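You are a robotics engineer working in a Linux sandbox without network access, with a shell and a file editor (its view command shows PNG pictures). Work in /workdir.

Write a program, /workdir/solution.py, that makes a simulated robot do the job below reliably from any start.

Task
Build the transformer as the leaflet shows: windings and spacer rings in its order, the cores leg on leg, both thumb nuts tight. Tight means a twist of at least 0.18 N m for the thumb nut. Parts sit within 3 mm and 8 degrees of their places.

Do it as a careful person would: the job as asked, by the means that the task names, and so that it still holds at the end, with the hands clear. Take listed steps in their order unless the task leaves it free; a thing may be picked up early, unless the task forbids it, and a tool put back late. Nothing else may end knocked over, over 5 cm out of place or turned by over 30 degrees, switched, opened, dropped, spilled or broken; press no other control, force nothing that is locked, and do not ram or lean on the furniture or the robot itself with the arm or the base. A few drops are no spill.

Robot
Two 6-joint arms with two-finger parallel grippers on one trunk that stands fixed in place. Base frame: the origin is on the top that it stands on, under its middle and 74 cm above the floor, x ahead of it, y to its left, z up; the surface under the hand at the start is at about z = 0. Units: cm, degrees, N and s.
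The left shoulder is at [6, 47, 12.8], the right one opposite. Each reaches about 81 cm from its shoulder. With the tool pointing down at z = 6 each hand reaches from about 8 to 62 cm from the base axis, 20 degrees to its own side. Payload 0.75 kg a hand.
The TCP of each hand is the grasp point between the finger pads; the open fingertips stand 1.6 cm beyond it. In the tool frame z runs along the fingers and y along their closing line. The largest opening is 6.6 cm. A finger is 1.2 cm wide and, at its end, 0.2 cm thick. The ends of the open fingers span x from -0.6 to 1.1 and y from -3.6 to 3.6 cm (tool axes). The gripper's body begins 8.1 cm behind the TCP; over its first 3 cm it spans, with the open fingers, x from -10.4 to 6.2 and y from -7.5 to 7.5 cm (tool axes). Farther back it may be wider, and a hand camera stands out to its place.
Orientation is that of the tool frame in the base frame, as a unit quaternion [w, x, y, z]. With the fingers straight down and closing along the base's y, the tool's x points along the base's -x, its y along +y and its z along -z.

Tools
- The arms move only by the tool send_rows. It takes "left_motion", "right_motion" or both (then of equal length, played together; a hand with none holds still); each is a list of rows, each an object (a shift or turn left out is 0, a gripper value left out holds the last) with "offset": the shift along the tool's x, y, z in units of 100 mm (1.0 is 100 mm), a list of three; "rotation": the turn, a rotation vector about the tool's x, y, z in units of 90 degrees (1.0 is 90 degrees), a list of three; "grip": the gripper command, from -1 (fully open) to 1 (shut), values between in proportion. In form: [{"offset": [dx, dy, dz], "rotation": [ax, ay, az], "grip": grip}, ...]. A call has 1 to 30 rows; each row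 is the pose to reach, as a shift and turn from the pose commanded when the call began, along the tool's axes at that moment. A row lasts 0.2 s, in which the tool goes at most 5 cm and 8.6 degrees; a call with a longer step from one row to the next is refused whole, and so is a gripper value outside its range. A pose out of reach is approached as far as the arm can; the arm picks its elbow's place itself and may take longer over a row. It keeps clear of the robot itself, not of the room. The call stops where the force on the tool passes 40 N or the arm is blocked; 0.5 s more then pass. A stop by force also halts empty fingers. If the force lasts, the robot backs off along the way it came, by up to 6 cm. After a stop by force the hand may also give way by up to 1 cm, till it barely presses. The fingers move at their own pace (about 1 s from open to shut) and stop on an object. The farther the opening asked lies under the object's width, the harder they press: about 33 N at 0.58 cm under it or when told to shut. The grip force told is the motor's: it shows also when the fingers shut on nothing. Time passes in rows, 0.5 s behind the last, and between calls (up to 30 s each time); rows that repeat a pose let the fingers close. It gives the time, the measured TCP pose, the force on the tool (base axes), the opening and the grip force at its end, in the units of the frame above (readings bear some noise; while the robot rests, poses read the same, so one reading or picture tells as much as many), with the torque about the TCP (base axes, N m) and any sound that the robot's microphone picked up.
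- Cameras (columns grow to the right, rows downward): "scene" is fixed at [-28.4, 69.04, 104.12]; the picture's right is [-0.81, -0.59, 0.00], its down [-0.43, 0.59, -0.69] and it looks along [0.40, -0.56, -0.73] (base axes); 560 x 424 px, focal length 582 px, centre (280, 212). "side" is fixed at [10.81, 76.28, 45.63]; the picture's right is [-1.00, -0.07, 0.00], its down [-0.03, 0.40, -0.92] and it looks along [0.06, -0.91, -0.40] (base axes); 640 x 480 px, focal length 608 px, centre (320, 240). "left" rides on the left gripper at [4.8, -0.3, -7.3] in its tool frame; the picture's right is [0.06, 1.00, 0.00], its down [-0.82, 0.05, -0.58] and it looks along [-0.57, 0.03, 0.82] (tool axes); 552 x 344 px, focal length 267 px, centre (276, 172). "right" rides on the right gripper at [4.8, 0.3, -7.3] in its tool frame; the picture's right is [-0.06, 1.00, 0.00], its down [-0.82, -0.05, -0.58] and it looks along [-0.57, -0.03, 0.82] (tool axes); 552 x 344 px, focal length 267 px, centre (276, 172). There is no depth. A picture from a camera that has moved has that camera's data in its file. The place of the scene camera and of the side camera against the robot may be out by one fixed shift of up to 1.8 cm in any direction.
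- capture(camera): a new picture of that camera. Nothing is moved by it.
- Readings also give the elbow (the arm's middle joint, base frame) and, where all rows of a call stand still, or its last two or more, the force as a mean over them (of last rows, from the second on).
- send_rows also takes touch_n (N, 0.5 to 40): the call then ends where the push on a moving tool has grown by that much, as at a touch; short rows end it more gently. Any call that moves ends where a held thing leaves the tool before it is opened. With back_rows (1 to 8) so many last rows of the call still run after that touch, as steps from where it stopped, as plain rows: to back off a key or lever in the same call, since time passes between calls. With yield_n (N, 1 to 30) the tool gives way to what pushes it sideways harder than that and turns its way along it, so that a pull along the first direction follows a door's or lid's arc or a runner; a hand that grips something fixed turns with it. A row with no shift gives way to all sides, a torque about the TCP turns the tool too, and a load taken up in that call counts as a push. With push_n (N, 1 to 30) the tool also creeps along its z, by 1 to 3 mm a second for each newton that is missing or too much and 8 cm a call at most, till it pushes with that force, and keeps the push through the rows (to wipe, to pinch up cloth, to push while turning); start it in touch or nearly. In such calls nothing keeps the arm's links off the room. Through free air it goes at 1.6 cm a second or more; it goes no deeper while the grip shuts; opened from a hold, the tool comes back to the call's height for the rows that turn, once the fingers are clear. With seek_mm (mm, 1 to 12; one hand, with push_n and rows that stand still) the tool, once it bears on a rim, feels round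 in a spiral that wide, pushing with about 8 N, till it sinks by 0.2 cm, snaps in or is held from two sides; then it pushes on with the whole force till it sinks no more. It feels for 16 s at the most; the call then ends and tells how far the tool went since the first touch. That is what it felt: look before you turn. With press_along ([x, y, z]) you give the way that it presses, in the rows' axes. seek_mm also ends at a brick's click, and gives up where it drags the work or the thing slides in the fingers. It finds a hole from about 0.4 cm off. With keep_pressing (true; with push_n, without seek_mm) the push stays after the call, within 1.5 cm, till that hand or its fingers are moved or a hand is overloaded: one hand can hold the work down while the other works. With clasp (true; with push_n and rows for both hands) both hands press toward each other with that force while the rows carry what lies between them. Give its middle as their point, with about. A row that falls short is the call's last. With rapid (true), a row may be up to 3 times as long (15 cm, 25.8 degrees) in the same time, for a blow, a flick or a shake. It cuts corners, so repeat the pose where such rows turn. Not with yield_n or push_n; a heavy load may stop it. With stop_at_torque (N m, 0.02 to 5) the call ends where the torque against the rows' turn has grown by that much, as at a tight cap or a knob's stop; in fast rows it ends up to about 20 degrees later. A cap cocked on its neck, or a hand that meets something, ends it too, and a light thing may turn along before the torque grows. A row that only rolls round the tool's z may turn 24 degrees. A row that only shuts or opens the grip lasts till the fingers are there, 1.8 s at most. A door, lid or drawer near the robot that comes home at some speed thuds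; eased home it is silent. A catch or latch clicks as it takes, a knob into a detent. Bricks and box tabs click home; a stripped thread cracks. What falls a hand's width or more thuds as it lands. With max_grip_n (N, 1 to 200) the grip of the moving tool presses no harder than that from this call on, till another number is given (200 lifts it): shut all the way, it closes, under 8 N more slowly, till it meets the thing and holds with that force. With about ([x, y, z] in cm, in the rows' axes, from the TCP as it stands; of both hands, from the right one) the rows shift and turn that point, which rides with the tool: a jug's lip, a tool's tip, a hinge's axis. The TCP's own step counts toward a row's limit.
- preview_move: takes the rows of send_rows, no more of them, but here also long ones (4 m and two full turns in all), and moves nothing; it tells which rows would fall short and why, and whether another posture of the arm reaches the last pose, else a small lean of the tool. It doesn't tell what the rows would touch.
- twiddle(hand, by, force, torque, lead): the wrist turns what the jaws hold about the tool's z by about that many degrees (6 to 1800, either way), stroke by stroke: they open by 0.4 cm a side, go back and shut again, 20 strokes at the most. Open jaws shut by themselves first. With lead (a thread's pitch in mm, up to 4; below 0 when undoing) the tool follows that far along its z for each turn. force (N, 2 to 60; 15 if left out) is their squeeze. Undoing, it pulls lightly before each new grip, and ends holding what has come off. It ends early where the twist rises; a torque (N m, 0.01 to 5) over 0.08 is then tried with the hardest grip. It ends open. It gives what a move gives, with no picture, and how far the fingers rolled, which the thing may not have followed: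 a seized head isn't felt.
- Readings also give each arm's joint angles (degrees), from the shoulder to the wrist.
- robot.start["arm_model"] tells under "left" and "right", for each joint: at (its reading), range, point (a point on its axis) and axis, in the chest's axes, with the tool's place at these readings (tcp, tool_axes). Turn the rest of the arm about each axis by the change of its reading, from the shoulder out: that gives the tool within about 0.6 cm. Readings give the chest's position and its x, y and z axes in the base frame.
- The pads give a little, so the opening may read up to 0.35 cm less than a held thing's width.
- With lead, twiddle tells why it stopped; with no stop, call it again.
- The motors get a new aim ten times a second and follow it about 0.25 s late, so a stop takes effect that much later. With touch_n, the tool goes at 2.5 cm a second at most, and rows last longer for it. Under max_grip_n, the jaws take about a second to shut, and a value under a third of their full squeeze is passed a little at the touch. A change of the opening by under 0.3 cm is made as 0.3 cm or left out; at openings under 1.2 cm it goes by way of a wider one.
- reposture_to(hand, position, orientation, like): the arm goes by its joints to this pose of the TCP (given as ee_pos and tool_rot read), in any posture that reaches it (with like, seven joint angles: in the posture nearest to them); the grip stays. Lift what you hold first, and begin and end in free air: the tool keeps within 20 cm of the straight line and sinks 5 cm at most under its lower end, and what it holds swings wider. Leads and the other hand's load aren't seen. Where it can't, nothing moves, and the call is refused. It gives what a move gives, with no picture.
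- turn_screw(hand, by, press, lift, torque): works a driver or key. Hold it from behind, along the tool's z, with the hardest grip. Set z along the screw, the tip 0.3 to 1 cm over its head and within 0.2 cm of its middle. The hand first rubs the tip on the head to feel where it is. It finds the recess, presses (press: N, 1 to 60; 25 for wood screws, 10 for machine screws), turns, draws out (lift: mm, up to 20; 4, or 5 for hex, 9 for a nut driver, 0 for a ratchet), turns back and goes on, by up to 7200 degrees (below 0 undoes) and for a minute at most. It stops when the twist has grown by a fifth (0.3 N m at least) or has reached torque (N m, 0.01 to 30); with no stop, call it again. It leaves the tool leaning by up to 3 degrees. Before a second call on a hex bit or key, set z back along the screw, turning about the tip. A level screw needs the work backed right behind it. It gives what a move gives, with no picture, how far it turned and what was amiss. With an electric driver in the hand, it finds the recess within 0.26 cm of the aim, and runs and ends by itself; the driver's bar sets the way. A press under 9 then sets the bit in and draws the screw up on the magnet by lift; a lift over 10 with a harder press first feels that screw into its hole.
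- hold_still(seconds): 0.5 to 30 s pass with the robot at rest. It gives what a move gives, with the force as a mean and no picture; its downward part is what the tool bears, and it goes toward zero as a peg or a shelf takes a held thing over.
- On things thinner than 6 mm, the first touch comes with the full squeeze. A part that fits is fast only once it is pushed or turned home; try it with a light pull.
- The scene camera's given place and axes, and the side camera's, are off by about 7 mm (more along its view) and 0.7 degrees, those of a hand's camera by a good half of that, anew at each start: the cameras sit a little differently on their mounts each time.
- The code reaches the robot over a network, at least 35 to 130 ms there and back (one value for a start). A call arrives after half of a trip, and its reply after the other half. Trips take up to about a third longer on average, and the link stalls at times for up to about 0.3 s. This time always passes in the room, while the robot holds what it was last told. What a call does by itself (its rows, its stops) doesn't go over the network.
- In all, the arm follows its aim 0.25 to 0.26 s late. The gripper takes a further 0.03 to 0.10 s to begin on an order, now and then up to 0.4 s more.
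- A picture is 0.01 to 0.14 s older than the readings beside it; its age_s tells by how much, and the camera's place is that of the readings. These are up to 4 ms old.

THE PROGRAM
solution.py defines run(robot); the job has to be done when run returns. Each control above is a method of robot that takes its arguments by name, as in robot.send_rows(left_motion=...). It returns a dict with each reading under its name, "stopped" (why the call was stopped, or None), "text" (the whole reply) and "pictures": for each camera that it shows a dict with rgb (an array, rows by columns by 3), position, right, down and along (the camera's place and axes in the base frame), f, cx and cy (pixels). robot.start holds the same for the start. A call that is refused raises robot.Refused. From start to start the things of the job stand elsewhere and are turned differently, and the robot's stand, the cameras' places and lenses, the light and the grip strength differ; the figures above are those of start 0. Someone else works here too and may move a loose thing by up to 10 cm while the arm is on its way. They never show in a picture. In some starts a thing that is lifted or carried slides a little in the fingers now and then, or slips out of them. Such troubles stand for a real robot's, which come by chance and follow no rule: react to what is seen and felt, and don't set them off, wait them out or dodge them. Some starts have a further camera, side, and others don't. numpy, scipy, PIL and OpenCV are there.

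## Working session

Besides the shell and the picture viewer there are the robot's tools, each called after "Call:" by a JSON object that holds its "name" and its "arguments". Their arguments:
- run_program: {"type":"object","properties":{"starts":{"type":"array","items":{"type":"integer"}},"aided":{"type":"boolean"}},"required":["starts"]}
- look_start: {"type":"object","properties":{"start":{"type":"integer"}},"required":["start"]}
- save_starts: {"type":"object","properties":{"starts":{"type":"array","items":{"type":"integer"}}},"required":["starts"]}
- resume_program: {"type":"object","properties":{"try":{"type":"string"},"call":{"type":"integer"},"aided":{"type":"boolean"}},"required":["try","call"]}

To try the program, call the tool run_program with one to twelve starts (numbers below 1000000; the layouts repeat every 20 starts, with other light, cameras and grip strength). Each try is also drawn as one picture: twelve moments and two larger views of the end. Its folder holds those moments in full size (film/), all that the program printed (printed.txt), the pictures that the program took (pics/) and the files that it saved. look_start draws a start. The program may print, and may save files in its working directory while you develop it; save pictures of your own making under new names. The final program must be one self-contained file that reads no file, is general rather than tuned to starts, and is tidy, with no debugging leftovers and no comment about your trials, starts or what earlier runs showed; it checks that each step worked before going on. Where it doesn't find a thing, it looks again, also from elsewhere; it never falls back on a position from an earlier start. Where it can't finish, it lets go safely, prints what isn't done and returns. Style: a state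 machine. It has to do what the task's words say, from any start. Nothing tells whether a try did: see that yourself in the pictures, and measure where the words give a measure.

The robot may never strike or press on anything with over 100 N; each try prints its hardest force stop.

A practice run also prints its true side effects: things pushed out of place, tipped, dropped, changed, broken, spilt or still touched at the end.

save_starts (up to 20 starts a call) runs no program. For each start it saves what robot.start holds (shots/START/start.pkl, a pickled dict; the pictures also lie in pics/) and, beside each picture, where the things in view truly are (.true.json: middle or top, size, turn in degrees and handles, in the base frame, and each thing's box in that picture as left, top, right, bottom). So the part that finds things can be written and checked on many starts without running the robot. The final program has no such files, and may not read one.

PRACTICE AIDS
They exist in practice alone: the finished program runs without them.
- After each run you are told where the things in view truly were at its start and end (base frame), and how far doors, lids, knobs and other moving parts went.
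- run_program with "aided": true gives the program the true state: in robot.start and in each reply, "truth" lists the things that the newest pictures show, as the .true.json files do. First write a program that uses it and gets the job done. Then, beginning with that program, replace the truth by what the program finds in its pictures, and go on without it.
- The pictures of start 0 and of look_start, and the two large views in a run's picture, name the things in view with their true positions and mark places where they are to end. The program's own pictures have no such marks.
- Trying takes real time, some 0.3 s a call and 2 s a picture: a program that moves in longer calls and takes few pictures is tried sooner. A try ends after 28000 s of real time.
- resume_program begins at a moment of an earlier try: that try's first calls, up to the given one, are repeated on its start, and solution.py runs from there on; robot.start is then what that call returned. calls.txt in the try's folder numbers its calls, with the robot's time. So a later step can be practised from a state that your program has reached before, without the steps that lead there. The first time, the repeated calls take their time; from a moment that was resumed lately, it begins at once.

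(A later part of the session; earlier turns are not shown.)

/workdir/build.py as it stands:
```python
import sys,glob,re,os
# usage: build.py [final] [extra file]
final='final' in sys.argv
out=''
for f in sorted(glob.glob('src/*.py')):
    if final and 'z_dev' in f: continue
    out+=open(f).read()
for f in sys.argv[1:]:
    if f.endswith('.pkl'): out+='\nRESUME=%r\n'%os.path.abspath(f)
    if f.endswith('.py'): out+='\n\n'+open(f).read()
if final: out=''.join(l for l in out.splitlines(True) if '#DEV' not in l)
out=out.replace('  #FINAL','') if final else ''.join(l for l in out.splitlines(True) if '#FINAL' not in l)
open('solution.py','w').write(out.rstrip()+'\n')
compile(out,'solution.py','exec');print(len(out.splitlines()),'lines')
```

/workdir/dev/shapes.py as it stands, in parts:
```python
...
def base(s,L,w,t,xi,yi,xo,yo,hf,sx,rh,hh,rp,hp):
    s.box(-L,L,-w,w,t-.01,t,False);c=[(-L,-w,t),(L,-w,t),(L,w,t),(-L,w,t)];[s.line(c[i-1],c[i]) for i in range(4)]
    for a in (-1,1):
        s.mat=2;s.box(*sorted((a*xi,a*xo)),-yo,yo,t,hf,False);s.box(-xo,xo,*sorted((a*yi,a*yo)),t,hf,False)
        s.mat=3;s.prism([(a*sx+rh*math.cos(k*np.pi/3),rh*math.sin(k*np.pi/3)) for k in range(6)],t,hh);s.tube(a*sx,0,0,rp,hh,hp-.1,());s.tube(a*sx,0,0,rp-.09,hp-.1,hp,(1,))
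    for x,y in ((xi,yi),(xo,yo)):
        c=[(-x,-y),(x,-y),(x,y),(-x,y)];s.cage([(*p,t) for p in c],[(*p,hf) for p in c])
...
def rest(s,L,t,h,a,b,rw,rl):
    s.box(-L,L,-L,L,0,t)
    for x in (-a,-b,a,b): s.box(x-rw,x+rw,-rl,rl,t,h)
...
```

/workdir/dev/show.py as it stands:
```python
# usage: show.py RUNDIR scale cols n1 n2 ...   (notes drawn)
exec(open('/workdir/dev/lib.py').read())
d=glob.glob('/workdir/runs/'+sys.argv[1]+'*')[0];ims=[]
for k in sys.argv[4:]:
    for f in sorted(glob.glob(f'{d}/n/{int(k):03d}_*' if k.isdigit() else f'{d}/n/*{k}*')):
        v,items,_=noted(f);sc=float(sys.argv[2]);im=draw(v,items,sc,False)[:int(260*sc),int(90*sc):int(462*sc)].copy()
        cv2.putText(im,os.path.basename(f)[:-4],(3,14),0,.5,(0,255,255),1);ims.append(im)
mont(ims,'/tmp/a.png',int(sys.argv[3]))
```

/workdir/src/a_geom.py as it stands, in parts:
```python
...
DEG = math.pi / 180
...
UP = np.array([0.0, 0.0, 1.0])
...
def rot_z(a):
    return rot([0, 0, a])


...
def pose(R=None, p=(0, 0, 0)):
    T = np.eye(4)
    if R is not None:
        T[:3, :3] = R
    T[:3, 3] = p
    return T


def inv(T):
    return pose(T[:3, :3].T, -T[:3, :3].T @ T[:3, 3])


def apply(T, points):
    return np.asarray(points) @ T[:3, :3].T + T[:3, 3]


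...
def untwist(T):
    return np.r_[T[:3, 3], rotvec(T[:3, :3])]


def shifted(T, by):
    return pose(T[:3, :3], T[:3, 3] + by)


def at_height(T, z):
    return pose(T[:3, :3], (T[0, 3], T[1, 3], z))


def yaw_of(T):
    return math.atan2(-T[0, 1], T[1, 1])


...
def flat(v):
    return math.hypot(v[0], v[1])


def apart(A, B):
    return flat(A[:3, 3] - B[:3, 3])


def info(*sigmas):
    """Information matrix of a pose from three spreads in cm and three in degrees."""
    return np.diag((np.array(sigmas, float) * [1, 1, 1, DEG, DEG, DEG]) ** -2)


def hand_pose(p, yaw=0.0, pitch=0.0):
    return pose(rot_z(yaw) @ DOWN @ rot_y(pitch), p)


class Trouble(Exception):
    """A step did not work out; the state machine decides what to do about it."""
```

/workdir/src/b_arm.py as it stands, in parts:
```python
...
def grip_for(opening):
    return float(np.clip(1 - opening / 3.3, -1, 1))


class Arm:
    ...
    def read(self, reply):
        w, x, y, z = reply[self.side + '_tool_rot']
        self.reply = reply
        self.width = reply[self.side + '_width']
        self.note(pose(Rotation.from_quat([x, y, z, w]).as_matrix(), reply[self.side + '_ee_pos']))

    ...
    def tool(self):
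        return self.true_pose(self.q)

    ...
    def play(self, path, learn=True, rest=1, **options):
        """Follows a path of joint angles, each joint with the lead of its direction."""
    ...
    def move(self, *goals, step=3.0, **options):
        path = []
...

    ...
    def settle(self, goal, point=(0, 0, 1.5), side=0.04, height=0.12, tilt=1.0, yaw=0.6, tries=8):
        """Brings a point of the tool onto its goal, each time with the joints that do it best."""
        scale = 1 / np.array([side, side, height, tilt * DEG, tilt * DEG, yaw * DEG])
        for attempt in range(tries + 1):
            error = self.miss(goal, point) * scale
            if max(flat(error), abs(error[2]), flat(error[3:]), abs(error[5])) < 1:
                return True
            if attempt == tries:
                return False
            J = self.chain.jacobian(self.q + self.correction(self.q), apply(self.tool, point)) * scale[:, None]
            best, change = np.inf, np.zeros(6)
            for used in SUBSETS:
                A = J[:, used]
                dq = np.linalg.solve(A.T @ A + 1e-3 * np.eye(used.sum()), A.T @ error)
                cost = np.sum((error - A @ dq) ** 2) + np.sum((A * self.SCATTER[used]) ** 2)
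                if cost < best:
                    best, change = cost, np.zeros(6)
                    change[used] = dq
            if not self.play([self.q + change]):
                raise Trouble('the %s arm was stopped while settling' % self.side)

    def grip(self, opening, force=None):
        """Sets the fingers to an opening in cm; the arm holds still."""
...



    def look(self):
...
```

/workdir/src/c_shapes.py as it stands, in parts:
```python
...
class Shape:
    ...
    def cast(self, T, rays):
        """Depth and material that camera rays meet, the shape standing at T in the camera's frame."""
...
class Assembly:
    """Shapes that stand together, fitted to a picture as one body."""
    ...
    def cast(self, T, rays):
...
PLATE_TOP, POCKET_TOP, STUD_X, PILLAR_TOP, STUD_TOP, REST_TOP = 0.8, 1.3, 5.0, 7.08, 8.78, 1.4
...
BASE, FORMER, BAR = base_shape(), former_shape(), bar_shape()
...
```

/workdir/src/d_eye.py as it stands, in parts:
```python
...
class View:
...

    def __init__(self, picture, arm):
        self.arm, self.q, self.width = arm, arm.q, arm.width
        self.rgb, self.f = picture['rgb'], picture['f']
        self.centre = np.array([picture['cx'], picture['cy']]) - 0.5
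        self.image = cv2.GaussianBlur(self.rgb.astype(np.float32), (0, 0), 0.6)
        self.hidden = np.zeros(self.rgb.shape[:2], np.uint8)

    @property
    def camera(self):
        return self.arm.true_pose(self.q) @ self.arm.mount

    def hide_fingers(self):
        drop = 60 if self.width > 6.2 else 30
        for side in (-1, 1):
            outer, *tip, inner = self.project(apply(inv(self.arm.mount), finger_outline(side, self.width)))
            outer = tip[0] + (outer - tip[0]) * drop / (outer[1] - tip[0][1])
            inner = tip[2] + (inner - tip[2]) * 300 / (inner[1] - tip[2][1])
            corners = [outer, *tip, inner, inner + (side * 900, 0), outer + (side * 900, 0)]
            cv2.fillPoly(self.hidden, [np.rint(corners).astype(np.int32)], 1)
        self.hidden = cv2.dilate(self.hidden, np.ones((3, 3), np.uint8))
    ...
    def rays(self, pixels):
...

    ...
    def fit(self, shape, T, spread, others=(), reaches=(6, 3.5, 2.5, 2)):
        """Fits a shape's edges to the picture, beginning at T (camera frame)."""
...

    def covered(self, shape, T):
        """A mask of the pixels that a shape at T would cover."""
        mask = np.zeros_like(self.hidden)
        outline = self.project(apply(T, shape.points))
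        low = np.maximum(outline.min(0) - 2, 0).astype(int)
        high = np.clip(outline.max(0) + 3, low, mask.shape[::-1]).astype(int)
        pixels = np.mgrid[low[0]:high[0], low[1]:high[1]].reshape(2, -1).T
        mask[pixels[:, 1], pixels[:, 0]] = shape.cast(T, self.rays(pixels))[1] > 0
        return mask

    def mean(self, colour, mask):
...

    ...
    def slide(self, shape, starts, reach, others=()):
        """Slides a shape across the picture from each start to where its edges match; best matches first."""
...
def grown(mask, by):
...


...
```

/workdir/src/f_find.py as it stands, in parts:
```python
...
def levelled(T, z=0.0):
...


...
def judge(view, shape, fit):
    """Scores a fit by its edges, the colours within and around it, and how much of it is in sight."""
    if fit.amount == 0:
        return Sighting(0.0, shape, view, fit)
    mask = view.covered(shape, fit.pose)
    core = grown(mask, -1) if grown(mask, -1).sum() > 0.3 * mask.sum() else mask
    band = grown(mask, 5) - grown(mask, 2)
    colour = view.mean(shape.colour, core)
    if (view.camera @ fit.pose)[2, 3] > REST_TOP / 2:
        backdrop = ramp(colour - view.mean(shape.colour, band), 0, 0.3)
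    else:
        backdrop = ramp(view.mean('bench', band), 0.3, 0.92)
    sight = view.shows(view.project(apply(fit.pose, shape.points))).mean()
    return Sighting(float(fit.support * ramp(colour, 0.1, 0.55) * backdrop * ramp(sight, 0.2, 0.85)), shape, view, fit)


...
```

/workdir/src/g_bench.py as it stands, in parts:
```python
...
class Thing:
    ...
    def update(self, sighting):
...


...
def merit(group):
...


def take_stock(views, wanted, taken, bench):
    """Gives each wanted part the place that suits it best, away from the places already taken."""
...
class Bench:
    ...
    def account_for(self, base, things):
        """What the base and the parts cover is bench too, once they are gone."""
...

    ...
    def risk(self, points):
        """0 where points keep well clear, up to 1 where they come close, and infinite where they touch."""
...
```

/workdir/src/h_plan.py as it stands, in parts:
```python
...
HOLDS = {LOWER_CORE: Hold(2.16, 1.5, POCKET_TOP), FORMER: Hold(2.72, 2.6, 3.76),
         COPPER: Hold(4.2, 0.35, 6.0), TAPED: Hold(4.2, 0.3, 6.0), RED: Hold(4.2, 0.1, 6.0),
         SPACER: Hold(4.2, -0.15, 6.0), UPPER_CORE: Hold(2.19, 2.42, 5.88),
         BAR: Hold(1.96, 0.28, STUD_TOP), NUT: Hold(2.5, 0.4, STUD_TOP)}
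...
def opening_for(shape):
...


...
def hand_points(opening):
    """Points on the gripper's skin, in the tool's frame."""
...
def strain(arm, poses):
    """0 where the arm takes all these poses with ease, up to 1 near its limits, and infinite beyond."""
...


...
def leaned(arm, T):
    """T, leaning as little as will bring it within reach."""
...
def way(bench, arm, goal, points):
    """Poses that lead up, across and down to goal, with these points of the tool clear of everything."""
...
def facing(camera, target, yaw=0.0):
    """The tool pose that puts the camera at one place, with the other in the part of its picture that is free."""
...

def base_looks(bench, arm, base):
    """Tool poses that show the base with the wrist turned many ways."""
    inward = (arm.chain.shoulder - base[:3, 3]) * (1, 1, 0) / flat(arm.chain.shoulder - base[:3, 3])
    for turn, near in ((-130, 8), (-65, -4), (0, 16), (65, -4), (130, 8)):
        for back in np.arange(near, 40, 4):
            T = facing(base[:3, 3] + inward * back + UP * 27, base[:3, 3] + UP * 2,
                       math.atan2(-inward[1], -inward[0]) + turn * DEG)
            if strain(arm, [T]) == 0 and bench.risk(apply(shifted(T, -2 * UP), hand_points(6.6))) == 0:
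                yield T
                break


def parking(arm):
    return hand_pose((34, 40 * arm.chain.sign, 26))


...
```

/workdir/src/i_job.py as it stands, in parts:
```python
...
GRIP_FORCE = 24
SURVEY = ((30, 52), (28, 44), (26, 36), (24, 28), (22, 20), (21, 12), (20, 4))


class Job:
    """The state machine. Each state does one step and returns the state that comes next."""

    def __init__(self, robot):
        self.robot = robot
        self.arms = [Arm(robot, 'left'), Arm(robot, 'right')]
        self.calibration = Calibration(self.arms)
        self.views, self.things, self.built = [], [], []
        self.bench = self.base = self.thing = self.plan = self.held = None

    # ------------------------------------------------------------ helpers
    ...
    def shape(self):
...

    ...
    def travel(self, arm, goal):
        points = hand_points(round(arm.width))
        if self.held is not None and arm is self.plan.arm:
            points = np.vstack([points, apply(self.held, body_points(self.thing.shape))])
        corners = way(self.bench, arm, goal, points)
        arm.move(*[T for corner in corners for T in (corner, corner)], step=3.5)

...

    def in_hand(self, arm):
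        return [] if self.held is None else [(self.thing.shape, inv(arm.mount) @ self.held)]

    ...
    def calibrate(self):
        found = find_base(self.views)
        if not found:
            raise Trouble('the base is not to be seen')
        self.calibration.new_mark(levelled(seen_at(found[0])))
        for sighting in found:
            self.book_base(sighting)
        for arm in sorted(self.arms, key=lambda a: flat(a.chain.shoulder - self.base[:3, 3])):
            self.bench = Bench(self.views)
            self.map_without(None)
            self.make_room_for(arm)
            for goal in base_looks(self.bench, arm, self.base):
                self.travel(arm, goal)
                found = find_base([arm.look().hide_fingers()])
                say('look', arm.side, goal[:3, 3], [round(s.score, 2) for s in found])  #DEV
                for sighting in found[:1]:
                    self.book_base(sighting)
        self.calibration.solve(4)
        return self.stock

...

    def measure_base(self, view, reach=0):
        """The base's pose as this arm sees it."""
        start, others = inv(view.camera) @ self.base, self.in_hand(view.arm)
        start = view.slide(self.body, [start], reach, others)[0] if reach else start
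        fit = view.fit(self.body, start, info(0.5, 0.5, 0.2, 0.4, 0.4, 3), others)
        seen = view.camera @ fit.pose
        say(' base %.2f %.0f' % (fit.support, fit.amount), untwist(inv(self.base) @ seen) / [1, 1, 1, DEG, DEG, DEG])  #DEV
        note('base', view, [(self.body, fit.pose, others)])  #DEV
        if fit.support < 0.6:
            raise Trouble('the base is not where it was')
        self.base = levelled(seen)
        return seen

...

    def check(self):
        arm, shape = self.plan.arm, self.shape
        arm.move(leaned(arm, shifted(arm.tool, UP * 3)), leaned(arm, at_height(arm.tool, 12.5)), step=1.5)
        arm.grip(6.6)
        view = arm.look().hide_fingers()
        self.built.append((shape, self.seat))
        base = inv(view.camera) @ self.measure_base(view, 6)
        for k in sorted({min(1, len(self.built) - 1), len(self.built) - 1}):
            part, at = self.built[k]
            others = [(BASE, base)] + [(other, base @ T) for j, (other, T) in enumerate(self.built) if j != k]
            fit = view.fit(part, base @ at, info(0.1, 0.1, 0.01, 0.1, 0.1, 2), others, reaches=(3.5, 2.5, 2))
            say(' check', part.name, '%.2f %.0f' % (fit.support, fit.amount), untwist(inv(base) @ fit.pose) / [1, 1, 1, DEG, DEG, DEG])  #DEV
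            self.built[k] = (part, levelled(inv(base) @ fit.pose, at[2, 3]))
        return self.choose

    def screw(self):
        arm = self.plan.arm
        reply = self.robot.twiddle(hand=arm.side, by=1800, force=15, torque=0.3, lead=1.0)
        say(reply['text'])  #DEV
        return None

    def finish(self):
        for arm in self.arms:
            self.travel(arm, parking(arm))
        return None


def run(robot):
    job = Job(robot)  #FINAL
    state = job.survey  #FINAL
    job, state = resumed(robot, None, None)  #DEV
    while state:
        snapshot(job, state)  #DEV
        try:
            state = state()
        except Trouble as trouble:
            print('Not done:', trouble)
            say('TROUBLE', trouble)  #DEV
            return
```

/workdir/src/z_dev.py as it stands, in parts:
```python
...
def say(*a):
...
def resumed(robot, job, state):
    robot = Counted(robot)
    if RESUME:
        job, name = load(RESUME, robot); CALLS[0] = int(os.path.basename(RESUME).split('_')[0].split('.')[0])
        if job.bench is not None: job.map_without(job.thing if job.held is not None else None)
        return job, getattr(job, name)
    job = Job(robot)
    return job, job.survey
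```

View /tmp/a.png

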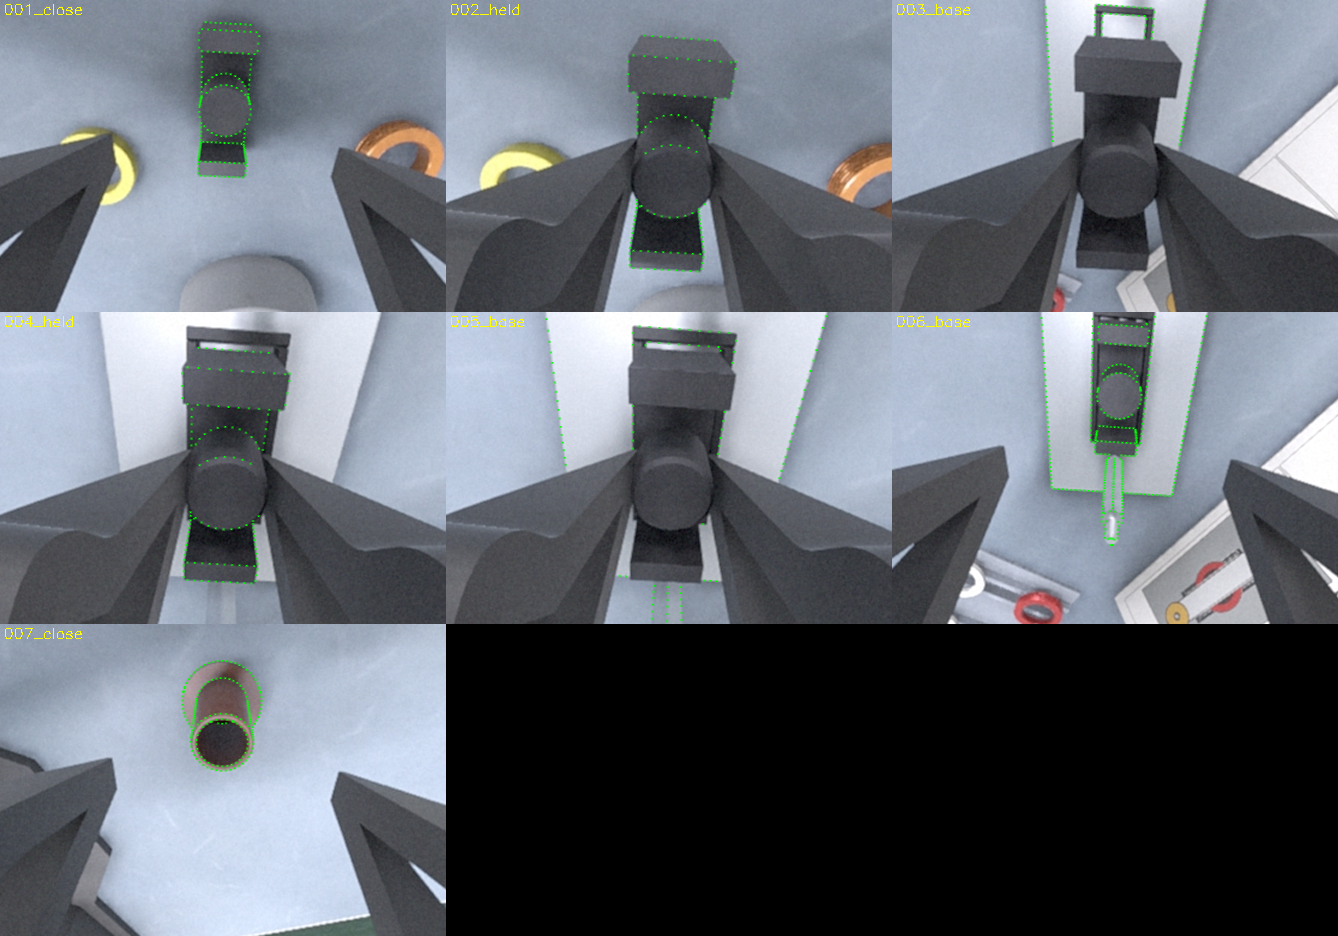

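View /workdir/runs/019_start14/film.png

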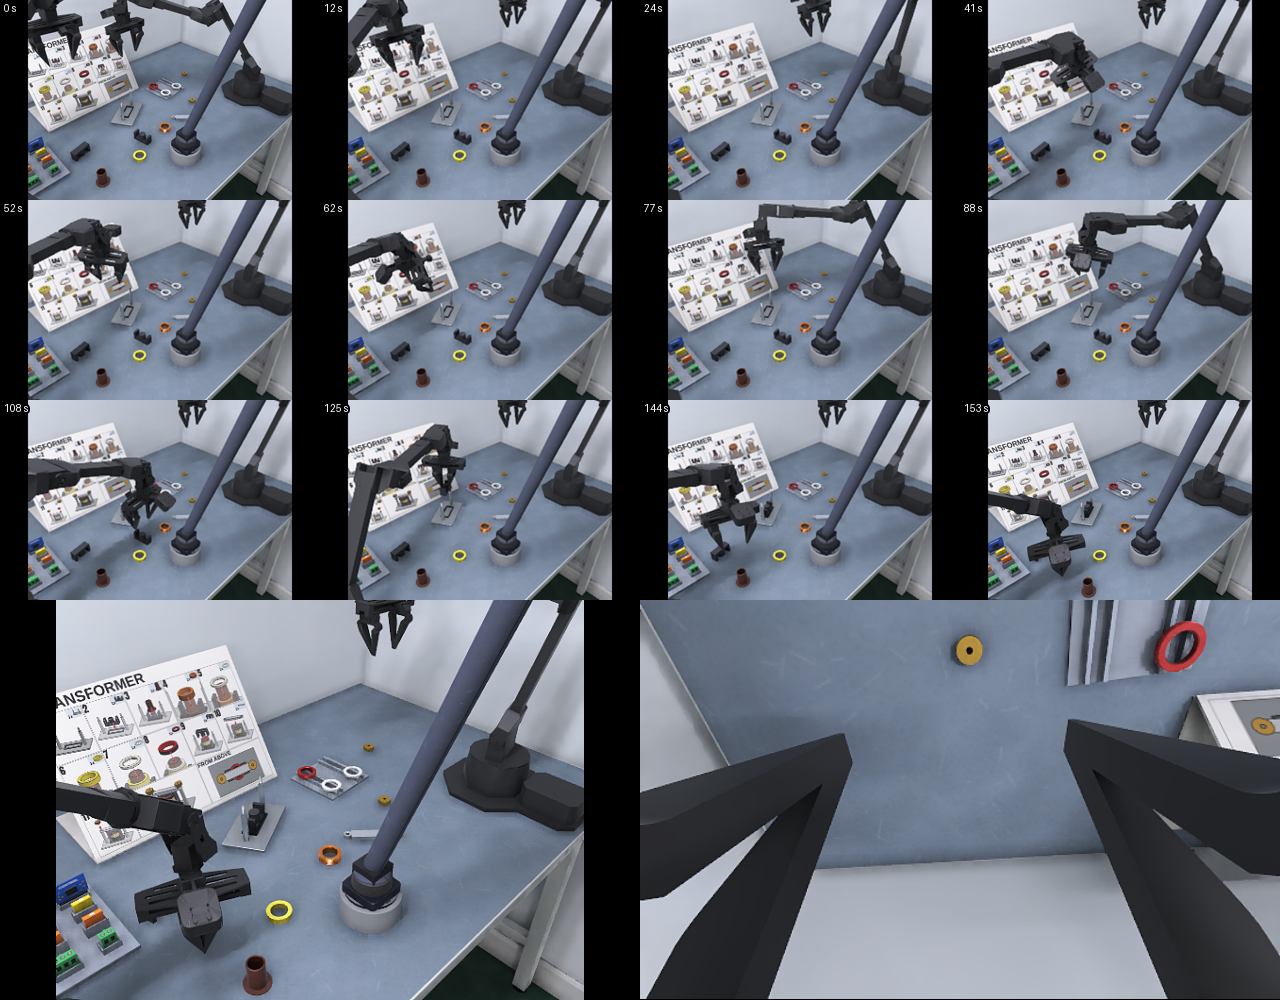

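```bash
cd /workdir && python3 - <<'E'
p='src/h_plan.py';s=open(p).read()
a=s.index('def base_looks(');b=s.index('def parking(')
s=s[:a]+'''def outlooks(bench, arm, target, manners):
    """Tool poses that show target: each turned, drawn towards the arm and aimed beyond it as its manner says."""
    outward = (target - arm.chain.shoulder) * (1, 1, 0) / flat(target - arm.chain.shoulder)
    for turn, near, beyond in manners:
        for back in sorted(np.arange(-20, 44, 4), key=lambda back: abs(back - near)):
            T = facing(target - outward * back + UP * 28, target + outward * beyond,
                       math.atan2(outward[1], outward[0]) + turn * DEG)
            if strain(arm, [T]) == 0 and bench.risk(apply(shifted(T, -2 * UP), hand_points(6.6))) == 0:
                yield T
                break


'''+s[b:]
open(p,'w').write(s)
p='src/f_find.py';s=open(p).read()
s=s.replace("""    if (view.camera @ fit.pose)[2, 3] > REST_TOP / 2:
        backdrop""","""    if fit.pose[2, 3] < 18 or (view.camera @ fit.pose)[2, 3] > REST_TOP / 2:
        backdrop""")
open(p,'w').write(s)
p='src/i_job.py';s=open(p).read()
s=s.replace("base_looks(self.bench, arm, self.base)","outlooks(self.bench, arm, self.base[:3, 3] + UP, ALL_ROUND)")
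s=s.replace("""

class Job:""","""
ALL_ROUND = ((-130, 8, 0), (-65, -4, 0), (0, 16, 0), (65, -4, 0), (130, 8, 0))
SWEEP = ((0, 8, -9), (0, 4, 0), (0, 0, 9))


class Job:""",1).replace("(20, 4))\n\nALL","(20, 4))\nALL")
s=s.replace("""    def finish(self):""","""    # ------------------------------------------------------------ when a step fails

    def recover(self):
        arm = self.plan.arm
        arm.grip(opening_for(self.thing.shape))
        self.held = None
        arm.move(leaned(arm, at_height(arm.tool, max(arm.tool[2, 3], 12.5))), step=1.5, grip=grip_for(6.6))
        return self.search

    def search(self):
        arm, thing, views = self.plan.arm, self.thing, []
        for goal in outlooks(self.bench, arm, thing.place[:3, 3], SWEEP):
            self.travel(arm, goal)
            views.append(arm.look().hide_fingers())
        taken = [self.base] + [t.place for t in self.things if t is not thing]
        found = take_stock(views, [thing.shape], taken, self.bench)
        if not found:
            raise Trouble('the %s is not to be found' % thing.shape.name)
        thing.update(found[0][0])
        say(' found', thing.place[:3, 3], merit(found[0]))  #DEV
        self.bench.account_for(self.base, self.things)
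        return self.choose

    def finish(self):""")
s=s.replace("""            print('Not done:', trouble)
            say('TROUBLE', trouble)  #DEV
            return
""","""            say('TROUBLE', trouble)  #DEV
            if state in (job.approach, job.pick) and len(job.troubles) < 3:
                job.troubles.append(trouble.args)
                state = job.recover
                continue
            print('Not done:', trouble)
            return
""")
s=s.replace("self.views, self.things, self.built = [], [], []","self.views, self.things, self.built, self.troubles = [], [], [], []")
open(p,'w').write(s)
p='src/z_dev.py';s=open(p).read()
s=s.replace("        if job.bench is not None: job.map","        job.__dict__.setdefault('troubles', [])\n        if job.bench is not None: job.map")
open(p,'w').write(s)
E
python3 build.py runs/019_start14/s/82_pick.pkl
```

```text
1655 lines
```

Call:
{"name": "resume_program", "arguments": {"try": "019_start14", "call": 82}}

```text
start 14: the program ran to its end; ended at 269 s after 81 calls; force stops 0; side effects: none; picture: runs/020_start14/film.png
truly, at the start (base frame, cm): 
truly, at the end (base frame, cm): 
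Not done: the right arm was stopped on its way
```

```bash
cd /workdir && cat $(ls -d runs/020*)/log.txt
```

```text
[82] pick
 pick True [ 0.02  0.03 -0.  ] width 0.0 force 22.9
TROUBLE the fingers missed the coil former
[87] recover
[89] search
 found [ 1.59 21.77  0.  ] 0.8942561285747522
[96] choose
PLAN coil former left cost 0.0 pitch 0 [30.14 -0.06  1.6 ]
[96] approach
 close 0.96 [ 0.02  0.    0.04 -0.52  0.16  3.47]
[98] pick
 pick True [ 0.01 -0.03 -0.03] width 2.6 force 22.4
 held 0.97 83 [ 0.06 -0.   -0.08 -0.1  -0.65  0.  ]
[106] carry
 base 0.99 96 [-0.01 -0.01 -0.06  0.01 -0.26  0.04]
[108] insert
 held 0.93 83 [-0.   -0.   -0.01  0.04  0.03  0.  ]
 base 0.94 123 [ 0.    0.01 -0.    0.12 -0.2  -0.07]
 settled False [-0.01  0.05  0.07  0.01 -0.47  0.27]
  lower [-0.06  0.1  -0.07  0.02  0.05 -0.13] [2.6, -6.1, -0.2]
  lower [-0.03  0.14  0.03 -0.03 -0.06  0.04] [0.2, -1.2, 1.2]
[120] release
[121] check
 base 0.95 292 [-0.03  0.02 -0.04  0.01 -0.28  0.02]
 check coil former 0.96 91 [-0.04  0.01  1.6   0.02  0.05  0.01]
[124] choose
PLAN copper winding left cost 0.0 pitch 0 [30.16 -0.13  1.77]
[124] approach
 close 0.95 [ 0.15 -0.01 -0.   -0.69  0.04 -0.08]
[126] pick
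 pick False [ 0.11 -0.12  0.2 ] width 4.07 force 22.7
 held 0.95 95 [ 0.03  0.02  0.01  0.08 -1.63  0.02]
[135] carry
 base 0.99 193 [-0.02 -0.01 -0.02 -0.14  0.02  0.01]
[137] insert
 held 0.81 94 [-0.01 -0.01 -0.02 -0.02  1.11 -0.  ]
 base 0.95 196 [ 0.05 -0.01 -0.04 -0.02 -0.15 -0.  ]
 settled False [-0.08  0.06  0.15 -0.03 -0.28  0.03]
  lower [-0.01 -0.03 -0.07  0.13 -0.23  0.04] [3.2, -5.9, -0.8]
  lower [ 0.03  0.03  0.08 -0.07 -0.13  0.06] [0.6, -0.4, 1.2]
[149] release
[150] check
 base 0.90 317 [-0.01  0.   -0.01 -0.09  0.26 -0.04]
 check coil former 0.95 45 [-0.03  0.01  1.6   0.    0.01  0.01]
 check copper winding 0.90 37 [-0.04  0.04  1.77  0.    0.    0.42]
[153] choose
PLAN spacer ring right cost 0.1 pitch 0 [30.15 -0.1   3.17]
[153] approach
 close 1.00 [ 0.09  0.03  0.1   0.07 -0.31  0.06]
[156] pick
 pick True [-0.02 -0.02  0.04] width 4.09 force 22.7
 held 0.89 90 [ 0.04 -0.01 -0.03 -0.44 -1.53 -0.01]
[162] carry
   ! right  stopped in row 26 (right hand): the held thing left the tool; the commanded pose is now the measured one []
TROUBLE the right arm was stopped on its way
```

View /workdir/runs/020_start14/film.png

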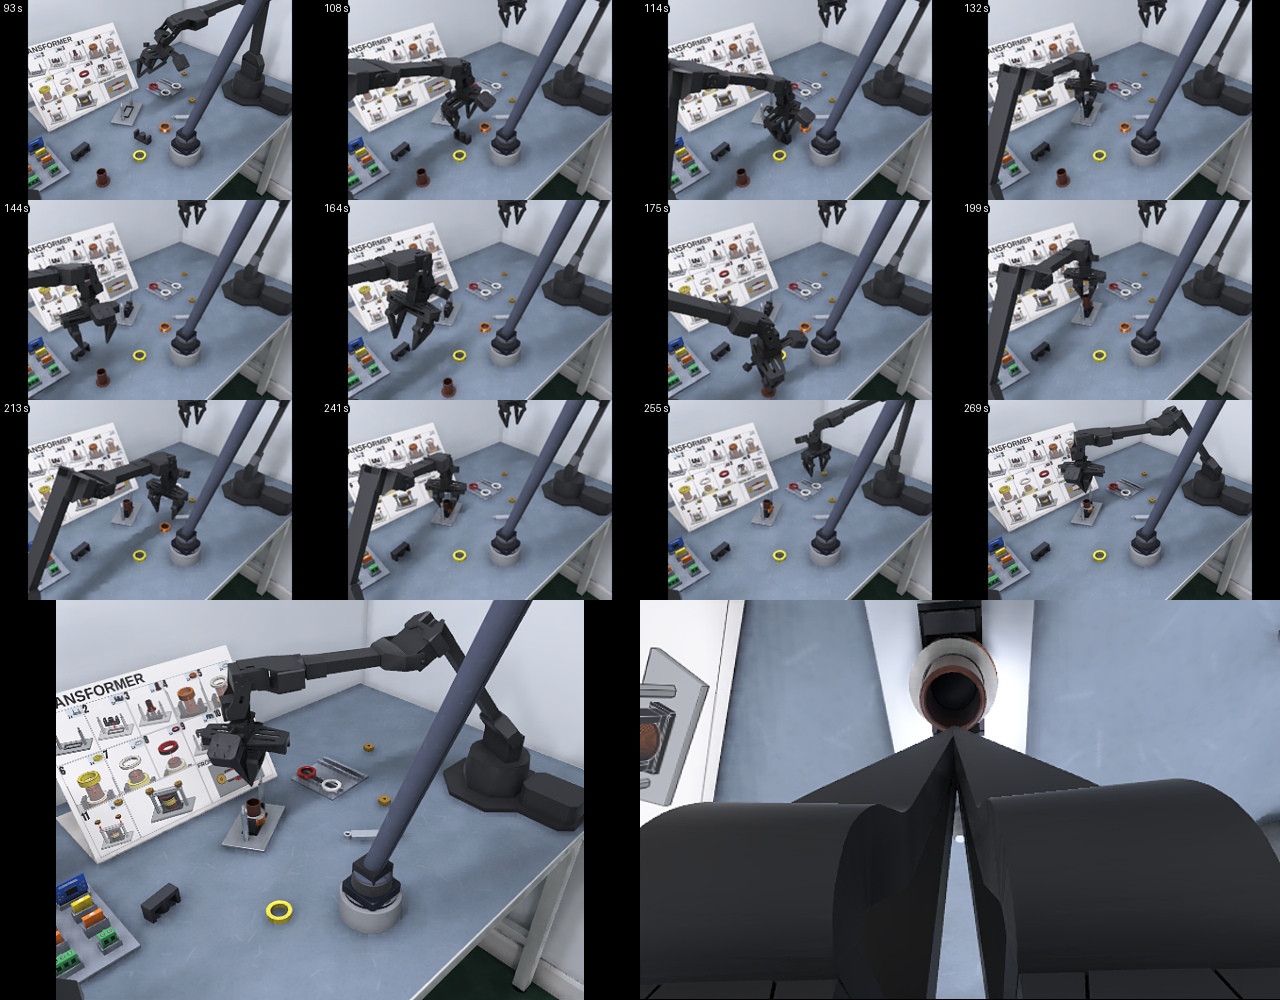

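```bash
cd /workdir && python3 - <<'E'
p='src/b_arm.py';s=open(p).read()
s=s.replace("""            if not self.play([self.q + change]):
""","""            say('   s', error / scale / [1, 1, 1, DEG, DEG, DEG], change / DEG)  #DEV
            if not self.play([self.q + change + self.WIGGLE, self.q + change]):
""")
s=s.replace("""    DRIFT =""","""    WIGGLE = np.array([0, 0, 0, 0, 0, 2]) * DEG
    DRIFT =""")
s=s.replace('''        """Brings a point of the tool onto its goal, each time with the joints that do it best."""''','''        """Brings a point of the tool onto its goal, each time with the joints that do it best.

        The wrist wiggles as well, since the motors ignore an aim that has hardly changed.
        """''')
open(p,'w').write(s)
p='src/i_job.py';s=open(p).read()
a=s.index('    def check(');b=s.index('    def screw(')
s=s[:a]+'''    def check(self):
        """Looks whether the part sits in its place, and where exactly it and its guide have come to rest."""
        arm, shape = self.plan.arm, self.shape
        self.rise(arm)
        self.travel(arm, leaned(arm, at_height(self.base @ pose(rot_z(yaw_of(inv(self.base) @ self.plan.landing))) @ hand_pose((1, 0, 0)), 12.5)))
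        view = arm.look().hide_fingers()
        built = self.built + [(shape, self.seat)]
        base = inv(view.camera) @ self.measure_base(view, 6, built)
        for k in sorted({min(1, len(built) - 1), len(built) - 1}):
            part, at = built[k]
            others = [(BASE, base)] + [(other, base @ T) for j, (other, T) in enumerate(built) if j != k]
            fit = view.fit(part, base @ at, info(0.1, 0.1, 0.1, 0.5, 0.5, 2), others, reaches=(3.5, 2.5, 2))
            colour = view.mean(part.colour, grown(view.covered(part, fit.pose, others), -1))
            say(' check', part.name, '%.2f %.0f col %.2f' % (fit.support, fit.amount, colour), untwist(inv(base @ at) @ fit.pose) / [1, 1, 1, DEG, DEG, DEG])  #DEV
            if part is shape and (fit.support < 0.6 or colour < 0.3):
                raise Trouble('the %s is not in its place' % shape.name)
            fit = view.fit(part, base @ at, info(0.1, 0.1, 0.01, 0.1, 0.1, 2), others, reaches=(3.5, 2.5, 2))
            built[k] = (part, levelled(inv(base) @ fit.pose, at[2, 3]))
        self.built = built
        self.things.remove(self.thing)
        return self.choose

'''+s[b:]
s=s.replace("""        self.held = None
        self.things.remove(self.thing)
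        return self.check""","""        self.held = None
        return self.check""")
s=s.replace('''    def measure_base(self, view, reach=0):
        """The base's pose as this arm sees it."""
        start, others = inv(view.camera) @ self.base, self.in_hand(view.arm)
        start = view.slide(self.body, [start], reach, others)[0] if reach else start
        fit = view.fit(self.body, start''','''    def measure_base(self, view, reach=0, built=None):
        """The base's pose as this arm sees it."""
        body = Assembly([(BASE, np.eye(4))] + (built or self.built))
        start, others = inv(view.camera) @ self.base, self.in_hand(view.arm)
        start = view.slide(body, [start], reach, others)[0] if reach else start
        fit = view.fit(body, start''').replace("[(self.body, fit.pose, others)]","[(body, fit.pose, others)]")
s=s.replace('''    @property
    def body(self):
        return Assembly([(BASE, np.eye(4))] + self.built)

''','')
s=s.replace('''    def in_hand(''','''    def rise(self, arm):
        """Opens the fingers and lifts them straight out of whatever they stand in."""
        if arm.tool[2, 3] < 12:
            arm.move(leaned(arm, shifted(arm.tool, UP * 2)), leaned(arm, at_height(arm.tool, max(12.5, arm.tool[2, 3] + 2))), step=1.5)
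        if arm.width < 6.3:
            arm.grip(6.6)

    def in_hand(''')
s=s.replace("""        arm.move(leaned(arm, at_height(arm.tool, max(arm.tool[2, 3], 12.5))), step=1.5, grip=grip_for(6.6))
        return self.search
""","""        self.rise(arm)
        return self.search

    def dropped(self):
        arm = self.plan.arm
        self.thing.place, self.thing.on_rest, self.held = levelled(arm.tool), False, None
        arm.grip(opening_for(self.thing.shape))
        return self.check if apart(arm.tool, self.base @ self.seat) < 2 else self.recover
""")
s=s.replace("""            if state in (job.approach, job.pick) and len(job.troubles) < 3:
                job.troubles.append(trouble.args)
                state = job.recover
                continue
""","""            if len(job.troubles) < 5:
                job.troubles.append(trouble.args)
                if job.held is not None and job.plan.arm.width < HOLDS[job.thing.shape].width - 0.6:
                    state = job.dropped
                    continue
                if state in (job.approach, job.pick, job.check):
                    state = job.recover
                    continue
""")
s=s.replace("""        corners = way(self.bench, arm, goal, points)
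""","""        corners = [goal] if apart(arm.tool, goal) < 2 and arm.tool[2, 3] > 12 < goal[2, 3] else way(self.bench, arm, goal, points)
""")
open(p,'w').write(s)
p='src/d_eye.py';s=open(p).read()
s=s.replace('''    def covered(self, shape, T):
        """A mask of the pixels that a shape at T would cover."""''','''    def covered(self, shape, T, others=()):
        """A mask of the pixels in which a shape at T would show."""''')
s=s.replace("""        mask[pixels[:, 1], pixels[:, 0]] = shape.cast(T, self.rays(pixels))[1] > 0
""","""        depths = [body.cast(at, self.rays(pixels))[0] for body, at in [(shape, T), *others]]
        mask[pixels[:, 1], pixels[:, 0]] = (depths[0] < np.inf) & (depths[0] == np.min(depths, axis=0))
""")
open(p,'w').write(s)
E
python3 build.py runs/020_start14/s/162_carry.pkl
```

```text
1681 lines
```

Call:
{"name": "resume_program", "arguments": {"try": "020_start14", "call": 162}}

```text
start 14: the program ran to its end; ended at 311 s after 25 calls; force stops 1, the hardest at 45 N; side effects: tr former is still touched; picture: runs/021_start14/film.png
truly, at the start (base frame, cm): 
truly, at the end (base frame, cm): 
Not done: the spacer ring is not to be found
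```

```bash
cd /workdir && cat $(ls -d runs/021*)/log.txt
```

```text
[162] carry
 base 0.81 203 [ 0.03 -0.07 -0.03 -0.38  0.12 -0.2 ]
[164] insert
 held 0.93 91 [-0.03 -0.01  0.2   0.17 -0.3  -0.  ]
 base 0.79 215 [ 0.   -0.   -0.02 -0.19  0.1   0.13]
   s [-0.41  0.11 -0.71  0.02 -0.17  0.56] [0.45 0.76 0.   0.   0.   0.  ]
   s [ 0.15  0.03  0.23  1.02 -0.76 -0.02] [ 0.   -0.26  0.   -0.33 -0.19  0.  ]
   s [ 0.11 -0.03  0.24  0.92 -0.7   0.23] [ 0.   -0.26  0.   -0.3   0.   -0.17]
   s [-0.05 -0.13 -0.01  0.8  -0.23 -0.2 ] [0.   0.   0.   0.   0.36 0.2 ]
   s [ 0.04  0.05 -0.08  1.19 -0.46  0.38] [ 0.    0.    0.    0.   -0.18 -0.36]
   s [ 0.05 -0.03 -0.06  1.03 -0.5   0.22] [ 0.    0.    0.   -0.15  0.   -0.18]
   s [ 0.01 -0.01 -0.06  1.1  -0.41 -0.19] [0.  0.  0.  0.  0.  0.2]
   s [-0.01 -0.   -0.07  1.15 -0.31  0.22] [ 0.   0.   0.   0.   0.  -0.2]
 settled False [-0.04  0.02 -0.08  1.15 -0.31  0.22]
  lower [-0.02 -0.14  0.09  0.03 -0.18 -0.03] [2.6, 5.8, 0.1]
  lower [ 0.02 -0.21 -0.24 -0.4   0.21 -0.01] [1.0, 2.2, 3.6]
[176] release
[177] check
 base 0.76 280 [ 0.01  0.   -0.07 -0.23 -0.23  0.07]
 check coil former 0.45 45 col 0.00 [-0.03 -0.01  0.03  0.01 -0.08 -0.  ]
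 check spacer ring 0.43 54 col 0.20 [-0.14  0.02 -0.04 -0.02 -0.05 -0.  ]
TROUBLE the spacer ring is not in its place
[180] recover
[181] search
TROUBLE the spacer ring is not to be found
```

```bash
cd /workdir && python3 dev/show.py 021 1.8 2 1 2 3 4; tail -16 runs/021_start14/calls.txt; grep -c . runs/021_start14/printed.txt
```

```text
172 288.5 s send_rows
173 289.7 s send_rows
174 290.9 s send_rows
175 292.3 s send_rows
176 294.1 s send_rows
177 295.5 s send_rows
178 297.5 s send_rows
179 298.7 s send_rows
180 298.8 s capture
181 300.1 s send_rows
182 306.3 s send_rows
183 306.4 s capture
184 308.6 s send_rows
185 308.7 s capture
186 310.9 s send_rows
187 311.0 s capture
1
```

View /tmp/a.png

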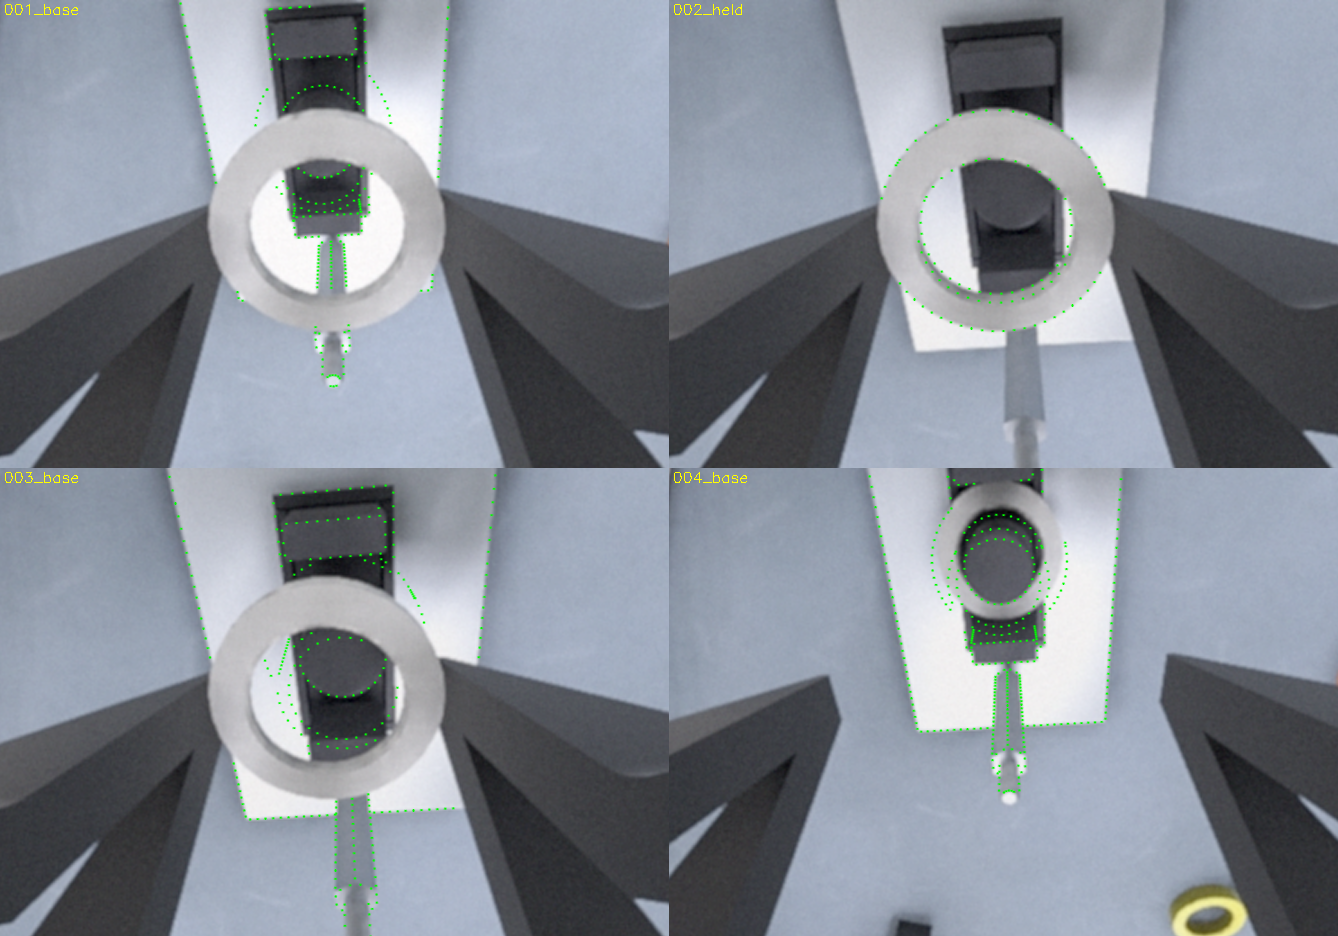

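```bash
cd /workdir; python3 build.py
```

```text
1679 lines
```

Call:
{"name": "run_program", "arguments": {"starts": [20,24,36,38]}}

```text
start 20: the program ran to its end; ended at 294 s after 169 calls; force stops 0; side effects: none; picture: runs/022_start20/film.png
truly, at the start (base frame, cm): 
truly, at the end (base frame, cm): 
Not done: the spacer ring is not to be found

start 24: the program ran to its end; ended at 309 s after 166 calls; force stops 0; side effects: none; picture: runs/022_start24/film.png
truly, at the start (base frame, cm): 
truly, at the end (base frame, cm): 
Not done: the spacer ring is not to be found

start 36: the program ran to its end; ended at 323 s after 172 calls; force stops 0; side effects: none; picture: runs/022_start36/film.png
truly, at the start (base frame, cm): 
truly, at the end (base frame, cm): 
Not done: the taped winding is not to be found

start 38: the program ran to its end; ended at 205 s after 110 calls; force stops 0; side effects: tr former is still touched; picture: runs/022_start38/film.png
truly, at the start (base frame, cm): 
truly, at the end (base frame, cm): 
Not done: the coil former does not go in
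```

```bash
cd /workdir; grep -v '^   s\|^\[\|^look' runs/022_start20/log.txt | cut -c1-400
```

```text
errors [array([-0.74, -0.1 , -0.39,  1.76,  0.45, -0.61, -0.01,  0.1 ,  0.01,  0.11]), array([ 1.49,  0.04, -0.28, -4.17, -0.78, -2.36, -0.  ,  0.09,  0.09,  0.13])] base [30.17  2.35] 105.85521833827676
PLAN lower core right cost 0.1 pitch 0 [30.17  2.35  0.8 ]
 close 0.97 [ 0.01  0.07 -0.03 -0.1  -0.04  0.03]
 pick True [0.02 0.07 0.  ] width 2.07 force 19.2
 held 1.00 83 [ 0.01  0.01 -0.02  0.14  0.09  0.26]
 base 1.00 79 [ 0.   -0.02 -0.15 -0.1   0.19  0.21]
 held 0.96 82 [-0.    0.    0.   -0.    0.1  -0.05]
 base 0.93 115 [ 0.    0.02 -0.09 -0.3  -0.32 -0.13]
 settled False [-0.04  0.01  0.31  0.56  0.02 -0.06]
  lower [ 0.04  0.04 -0.   -0.04  0.17 -0.01] [3.7, 7.3, 0.6]
 base 0.97 227 [-0.03 -0.02 -0.13 -0.4  -0.3   0.05]
 check lower core 0.91 92 col 1.00 [-0.03  0.03  0.06  0.01  0.12  0.12]
PLAN coil former left cost 0.1 pitch 0 [30.17  2.32  1.6 ]
 close 0.99 [-0.   -0.07  0.04 -0.59  0.09  0.04]
 pick True [-0.07  0.02 -0.24] width 2.61 force 19.4
 held 0.99 83 [ 0.02  0.01  0.03  0.46 -0.36 -0.01]
 base 0.99 101 [-0.06  0.   -0.02 -0.03  0.13 -0.28]
 held 0.97 81 [-0.01 -0.   -0.02  0.05  0.25 -0.  ]
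 base 0.97 138 [ 0.08 -0.01 -0.01 -0.24  0.28  0.18]
 settled False [ 0.02 -0.07 -0.21  0.58 -0.14  0.03]
  lower [-0.06 -0.09  0.15 -0.08 -0.07  0.15] [-1.3, 0.1, 0.5]
  lower [-0.09 -0.08  0.01 -0.18  0.01  0.09] [0.1, 0.0, 1.5]
 base 0.84 284 [-0.02 -0.03  0.01  0.85  0.39 -0.25]
 check coil former 0.98 94 col 0.99 [ 0.02 -0.08  0.04 -1.   -0.21 -0.  ]
PLAN copper winding left cost 0.0 pitch 0 [30.27  2.36  1.77]
 close 0.98 [-0.03 -0.1  -0.05 -0.62 -0.87  0.08]
 pick False [ 0.06 -0.01 -0.04] width 4.06 force 21.2
 held 0.96 96 [ 0.01  0.    0.01  0.27 -1.86  0.01]
 base 0.95 193 [ 0.01 -0.   -0.04  0.21  0.31  0.24]
 held 0.96 95 [-0.   -0.   -0.   -0.    0.35  0.  ]
 base 0.94 198 [ 0.04  0.03  0.02  0.15  0.1  -0.21]
 settled True [-0.    0.03 -0.07 -0.61 -0.21 -0.06]
  lower [-0.02  0.09 -0.08  0.    0.06 -0.12] [2.3, -4.9, -0.2]
  lower [-0.    0.2  -0.23  0.27 -0.11 -0.19] [0.0, 0.0, 1.2]
 base 0.93 300 [-0.09  0.   -0.06 -0.25 -0.06  0.35]
 check coil former 0.94 45 col 0.94 [ 0.01  0.01  0.1   0.03  0.11 -0.  ]
 check copper winding 0.97 39 col 0.99 [-0.01  0.01 -0.   -0.05 -0.16 -0.  ]
PLAN spacer ring right cost 0.1 pitch 0 [30.25  2.31  3.17]
 close 0.89 [-0.03 -0.01  0.04 -0.05  0.19  0.09]
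 pick True [0.11 0.   0.04] width 4.1 force 20.0
 held 0.90 90 [-0.02 -0.    0.01 -0.1  -1.27 -0.  ]
 base 0.92 234 [ 0.02 -0.01 -0.06 -0.61 -0.29 -0.08]
 held 0.97 91 [ 0.   -0.    0.06 -0.03 -4.07 -0.  ]
 base 0.87 203 [ 0.04  0.04 -0.06 -0.16 -0.04  0.22]
 settled False [ 0.12  0.15  0.07 -0.61  0.91 -0.16]
  lower [ 0.04 -0.1  -0.51 -0.51  0.27 -0.06] [-2.9, -5.9, -1.4]
  lower [ 0.11  0.23  0.35  0.54 -0.24 -0.07] [3.8, 6.8, 0.3]
  lower [ 0.04  0.18 -0.05  0.25 -0.03  0.11] [0.8, 1.4, 1.4]
 base 0.85 293 [-0.03 -0.   -0.08 -1.11 -0.55 -0.37]
 check coil former 0.94 44 col 0.70 [-0.03  0.01  0.09 -0.06 -0.13  0.  ]
 check spacer ring 1.00 50 col 0.13 [-0.03  0.05  0.11  0.06  0.01  0.  ]
TROUBLE the spacer ring is not in its place
TROUBLE the spacer ring is not to be found
```

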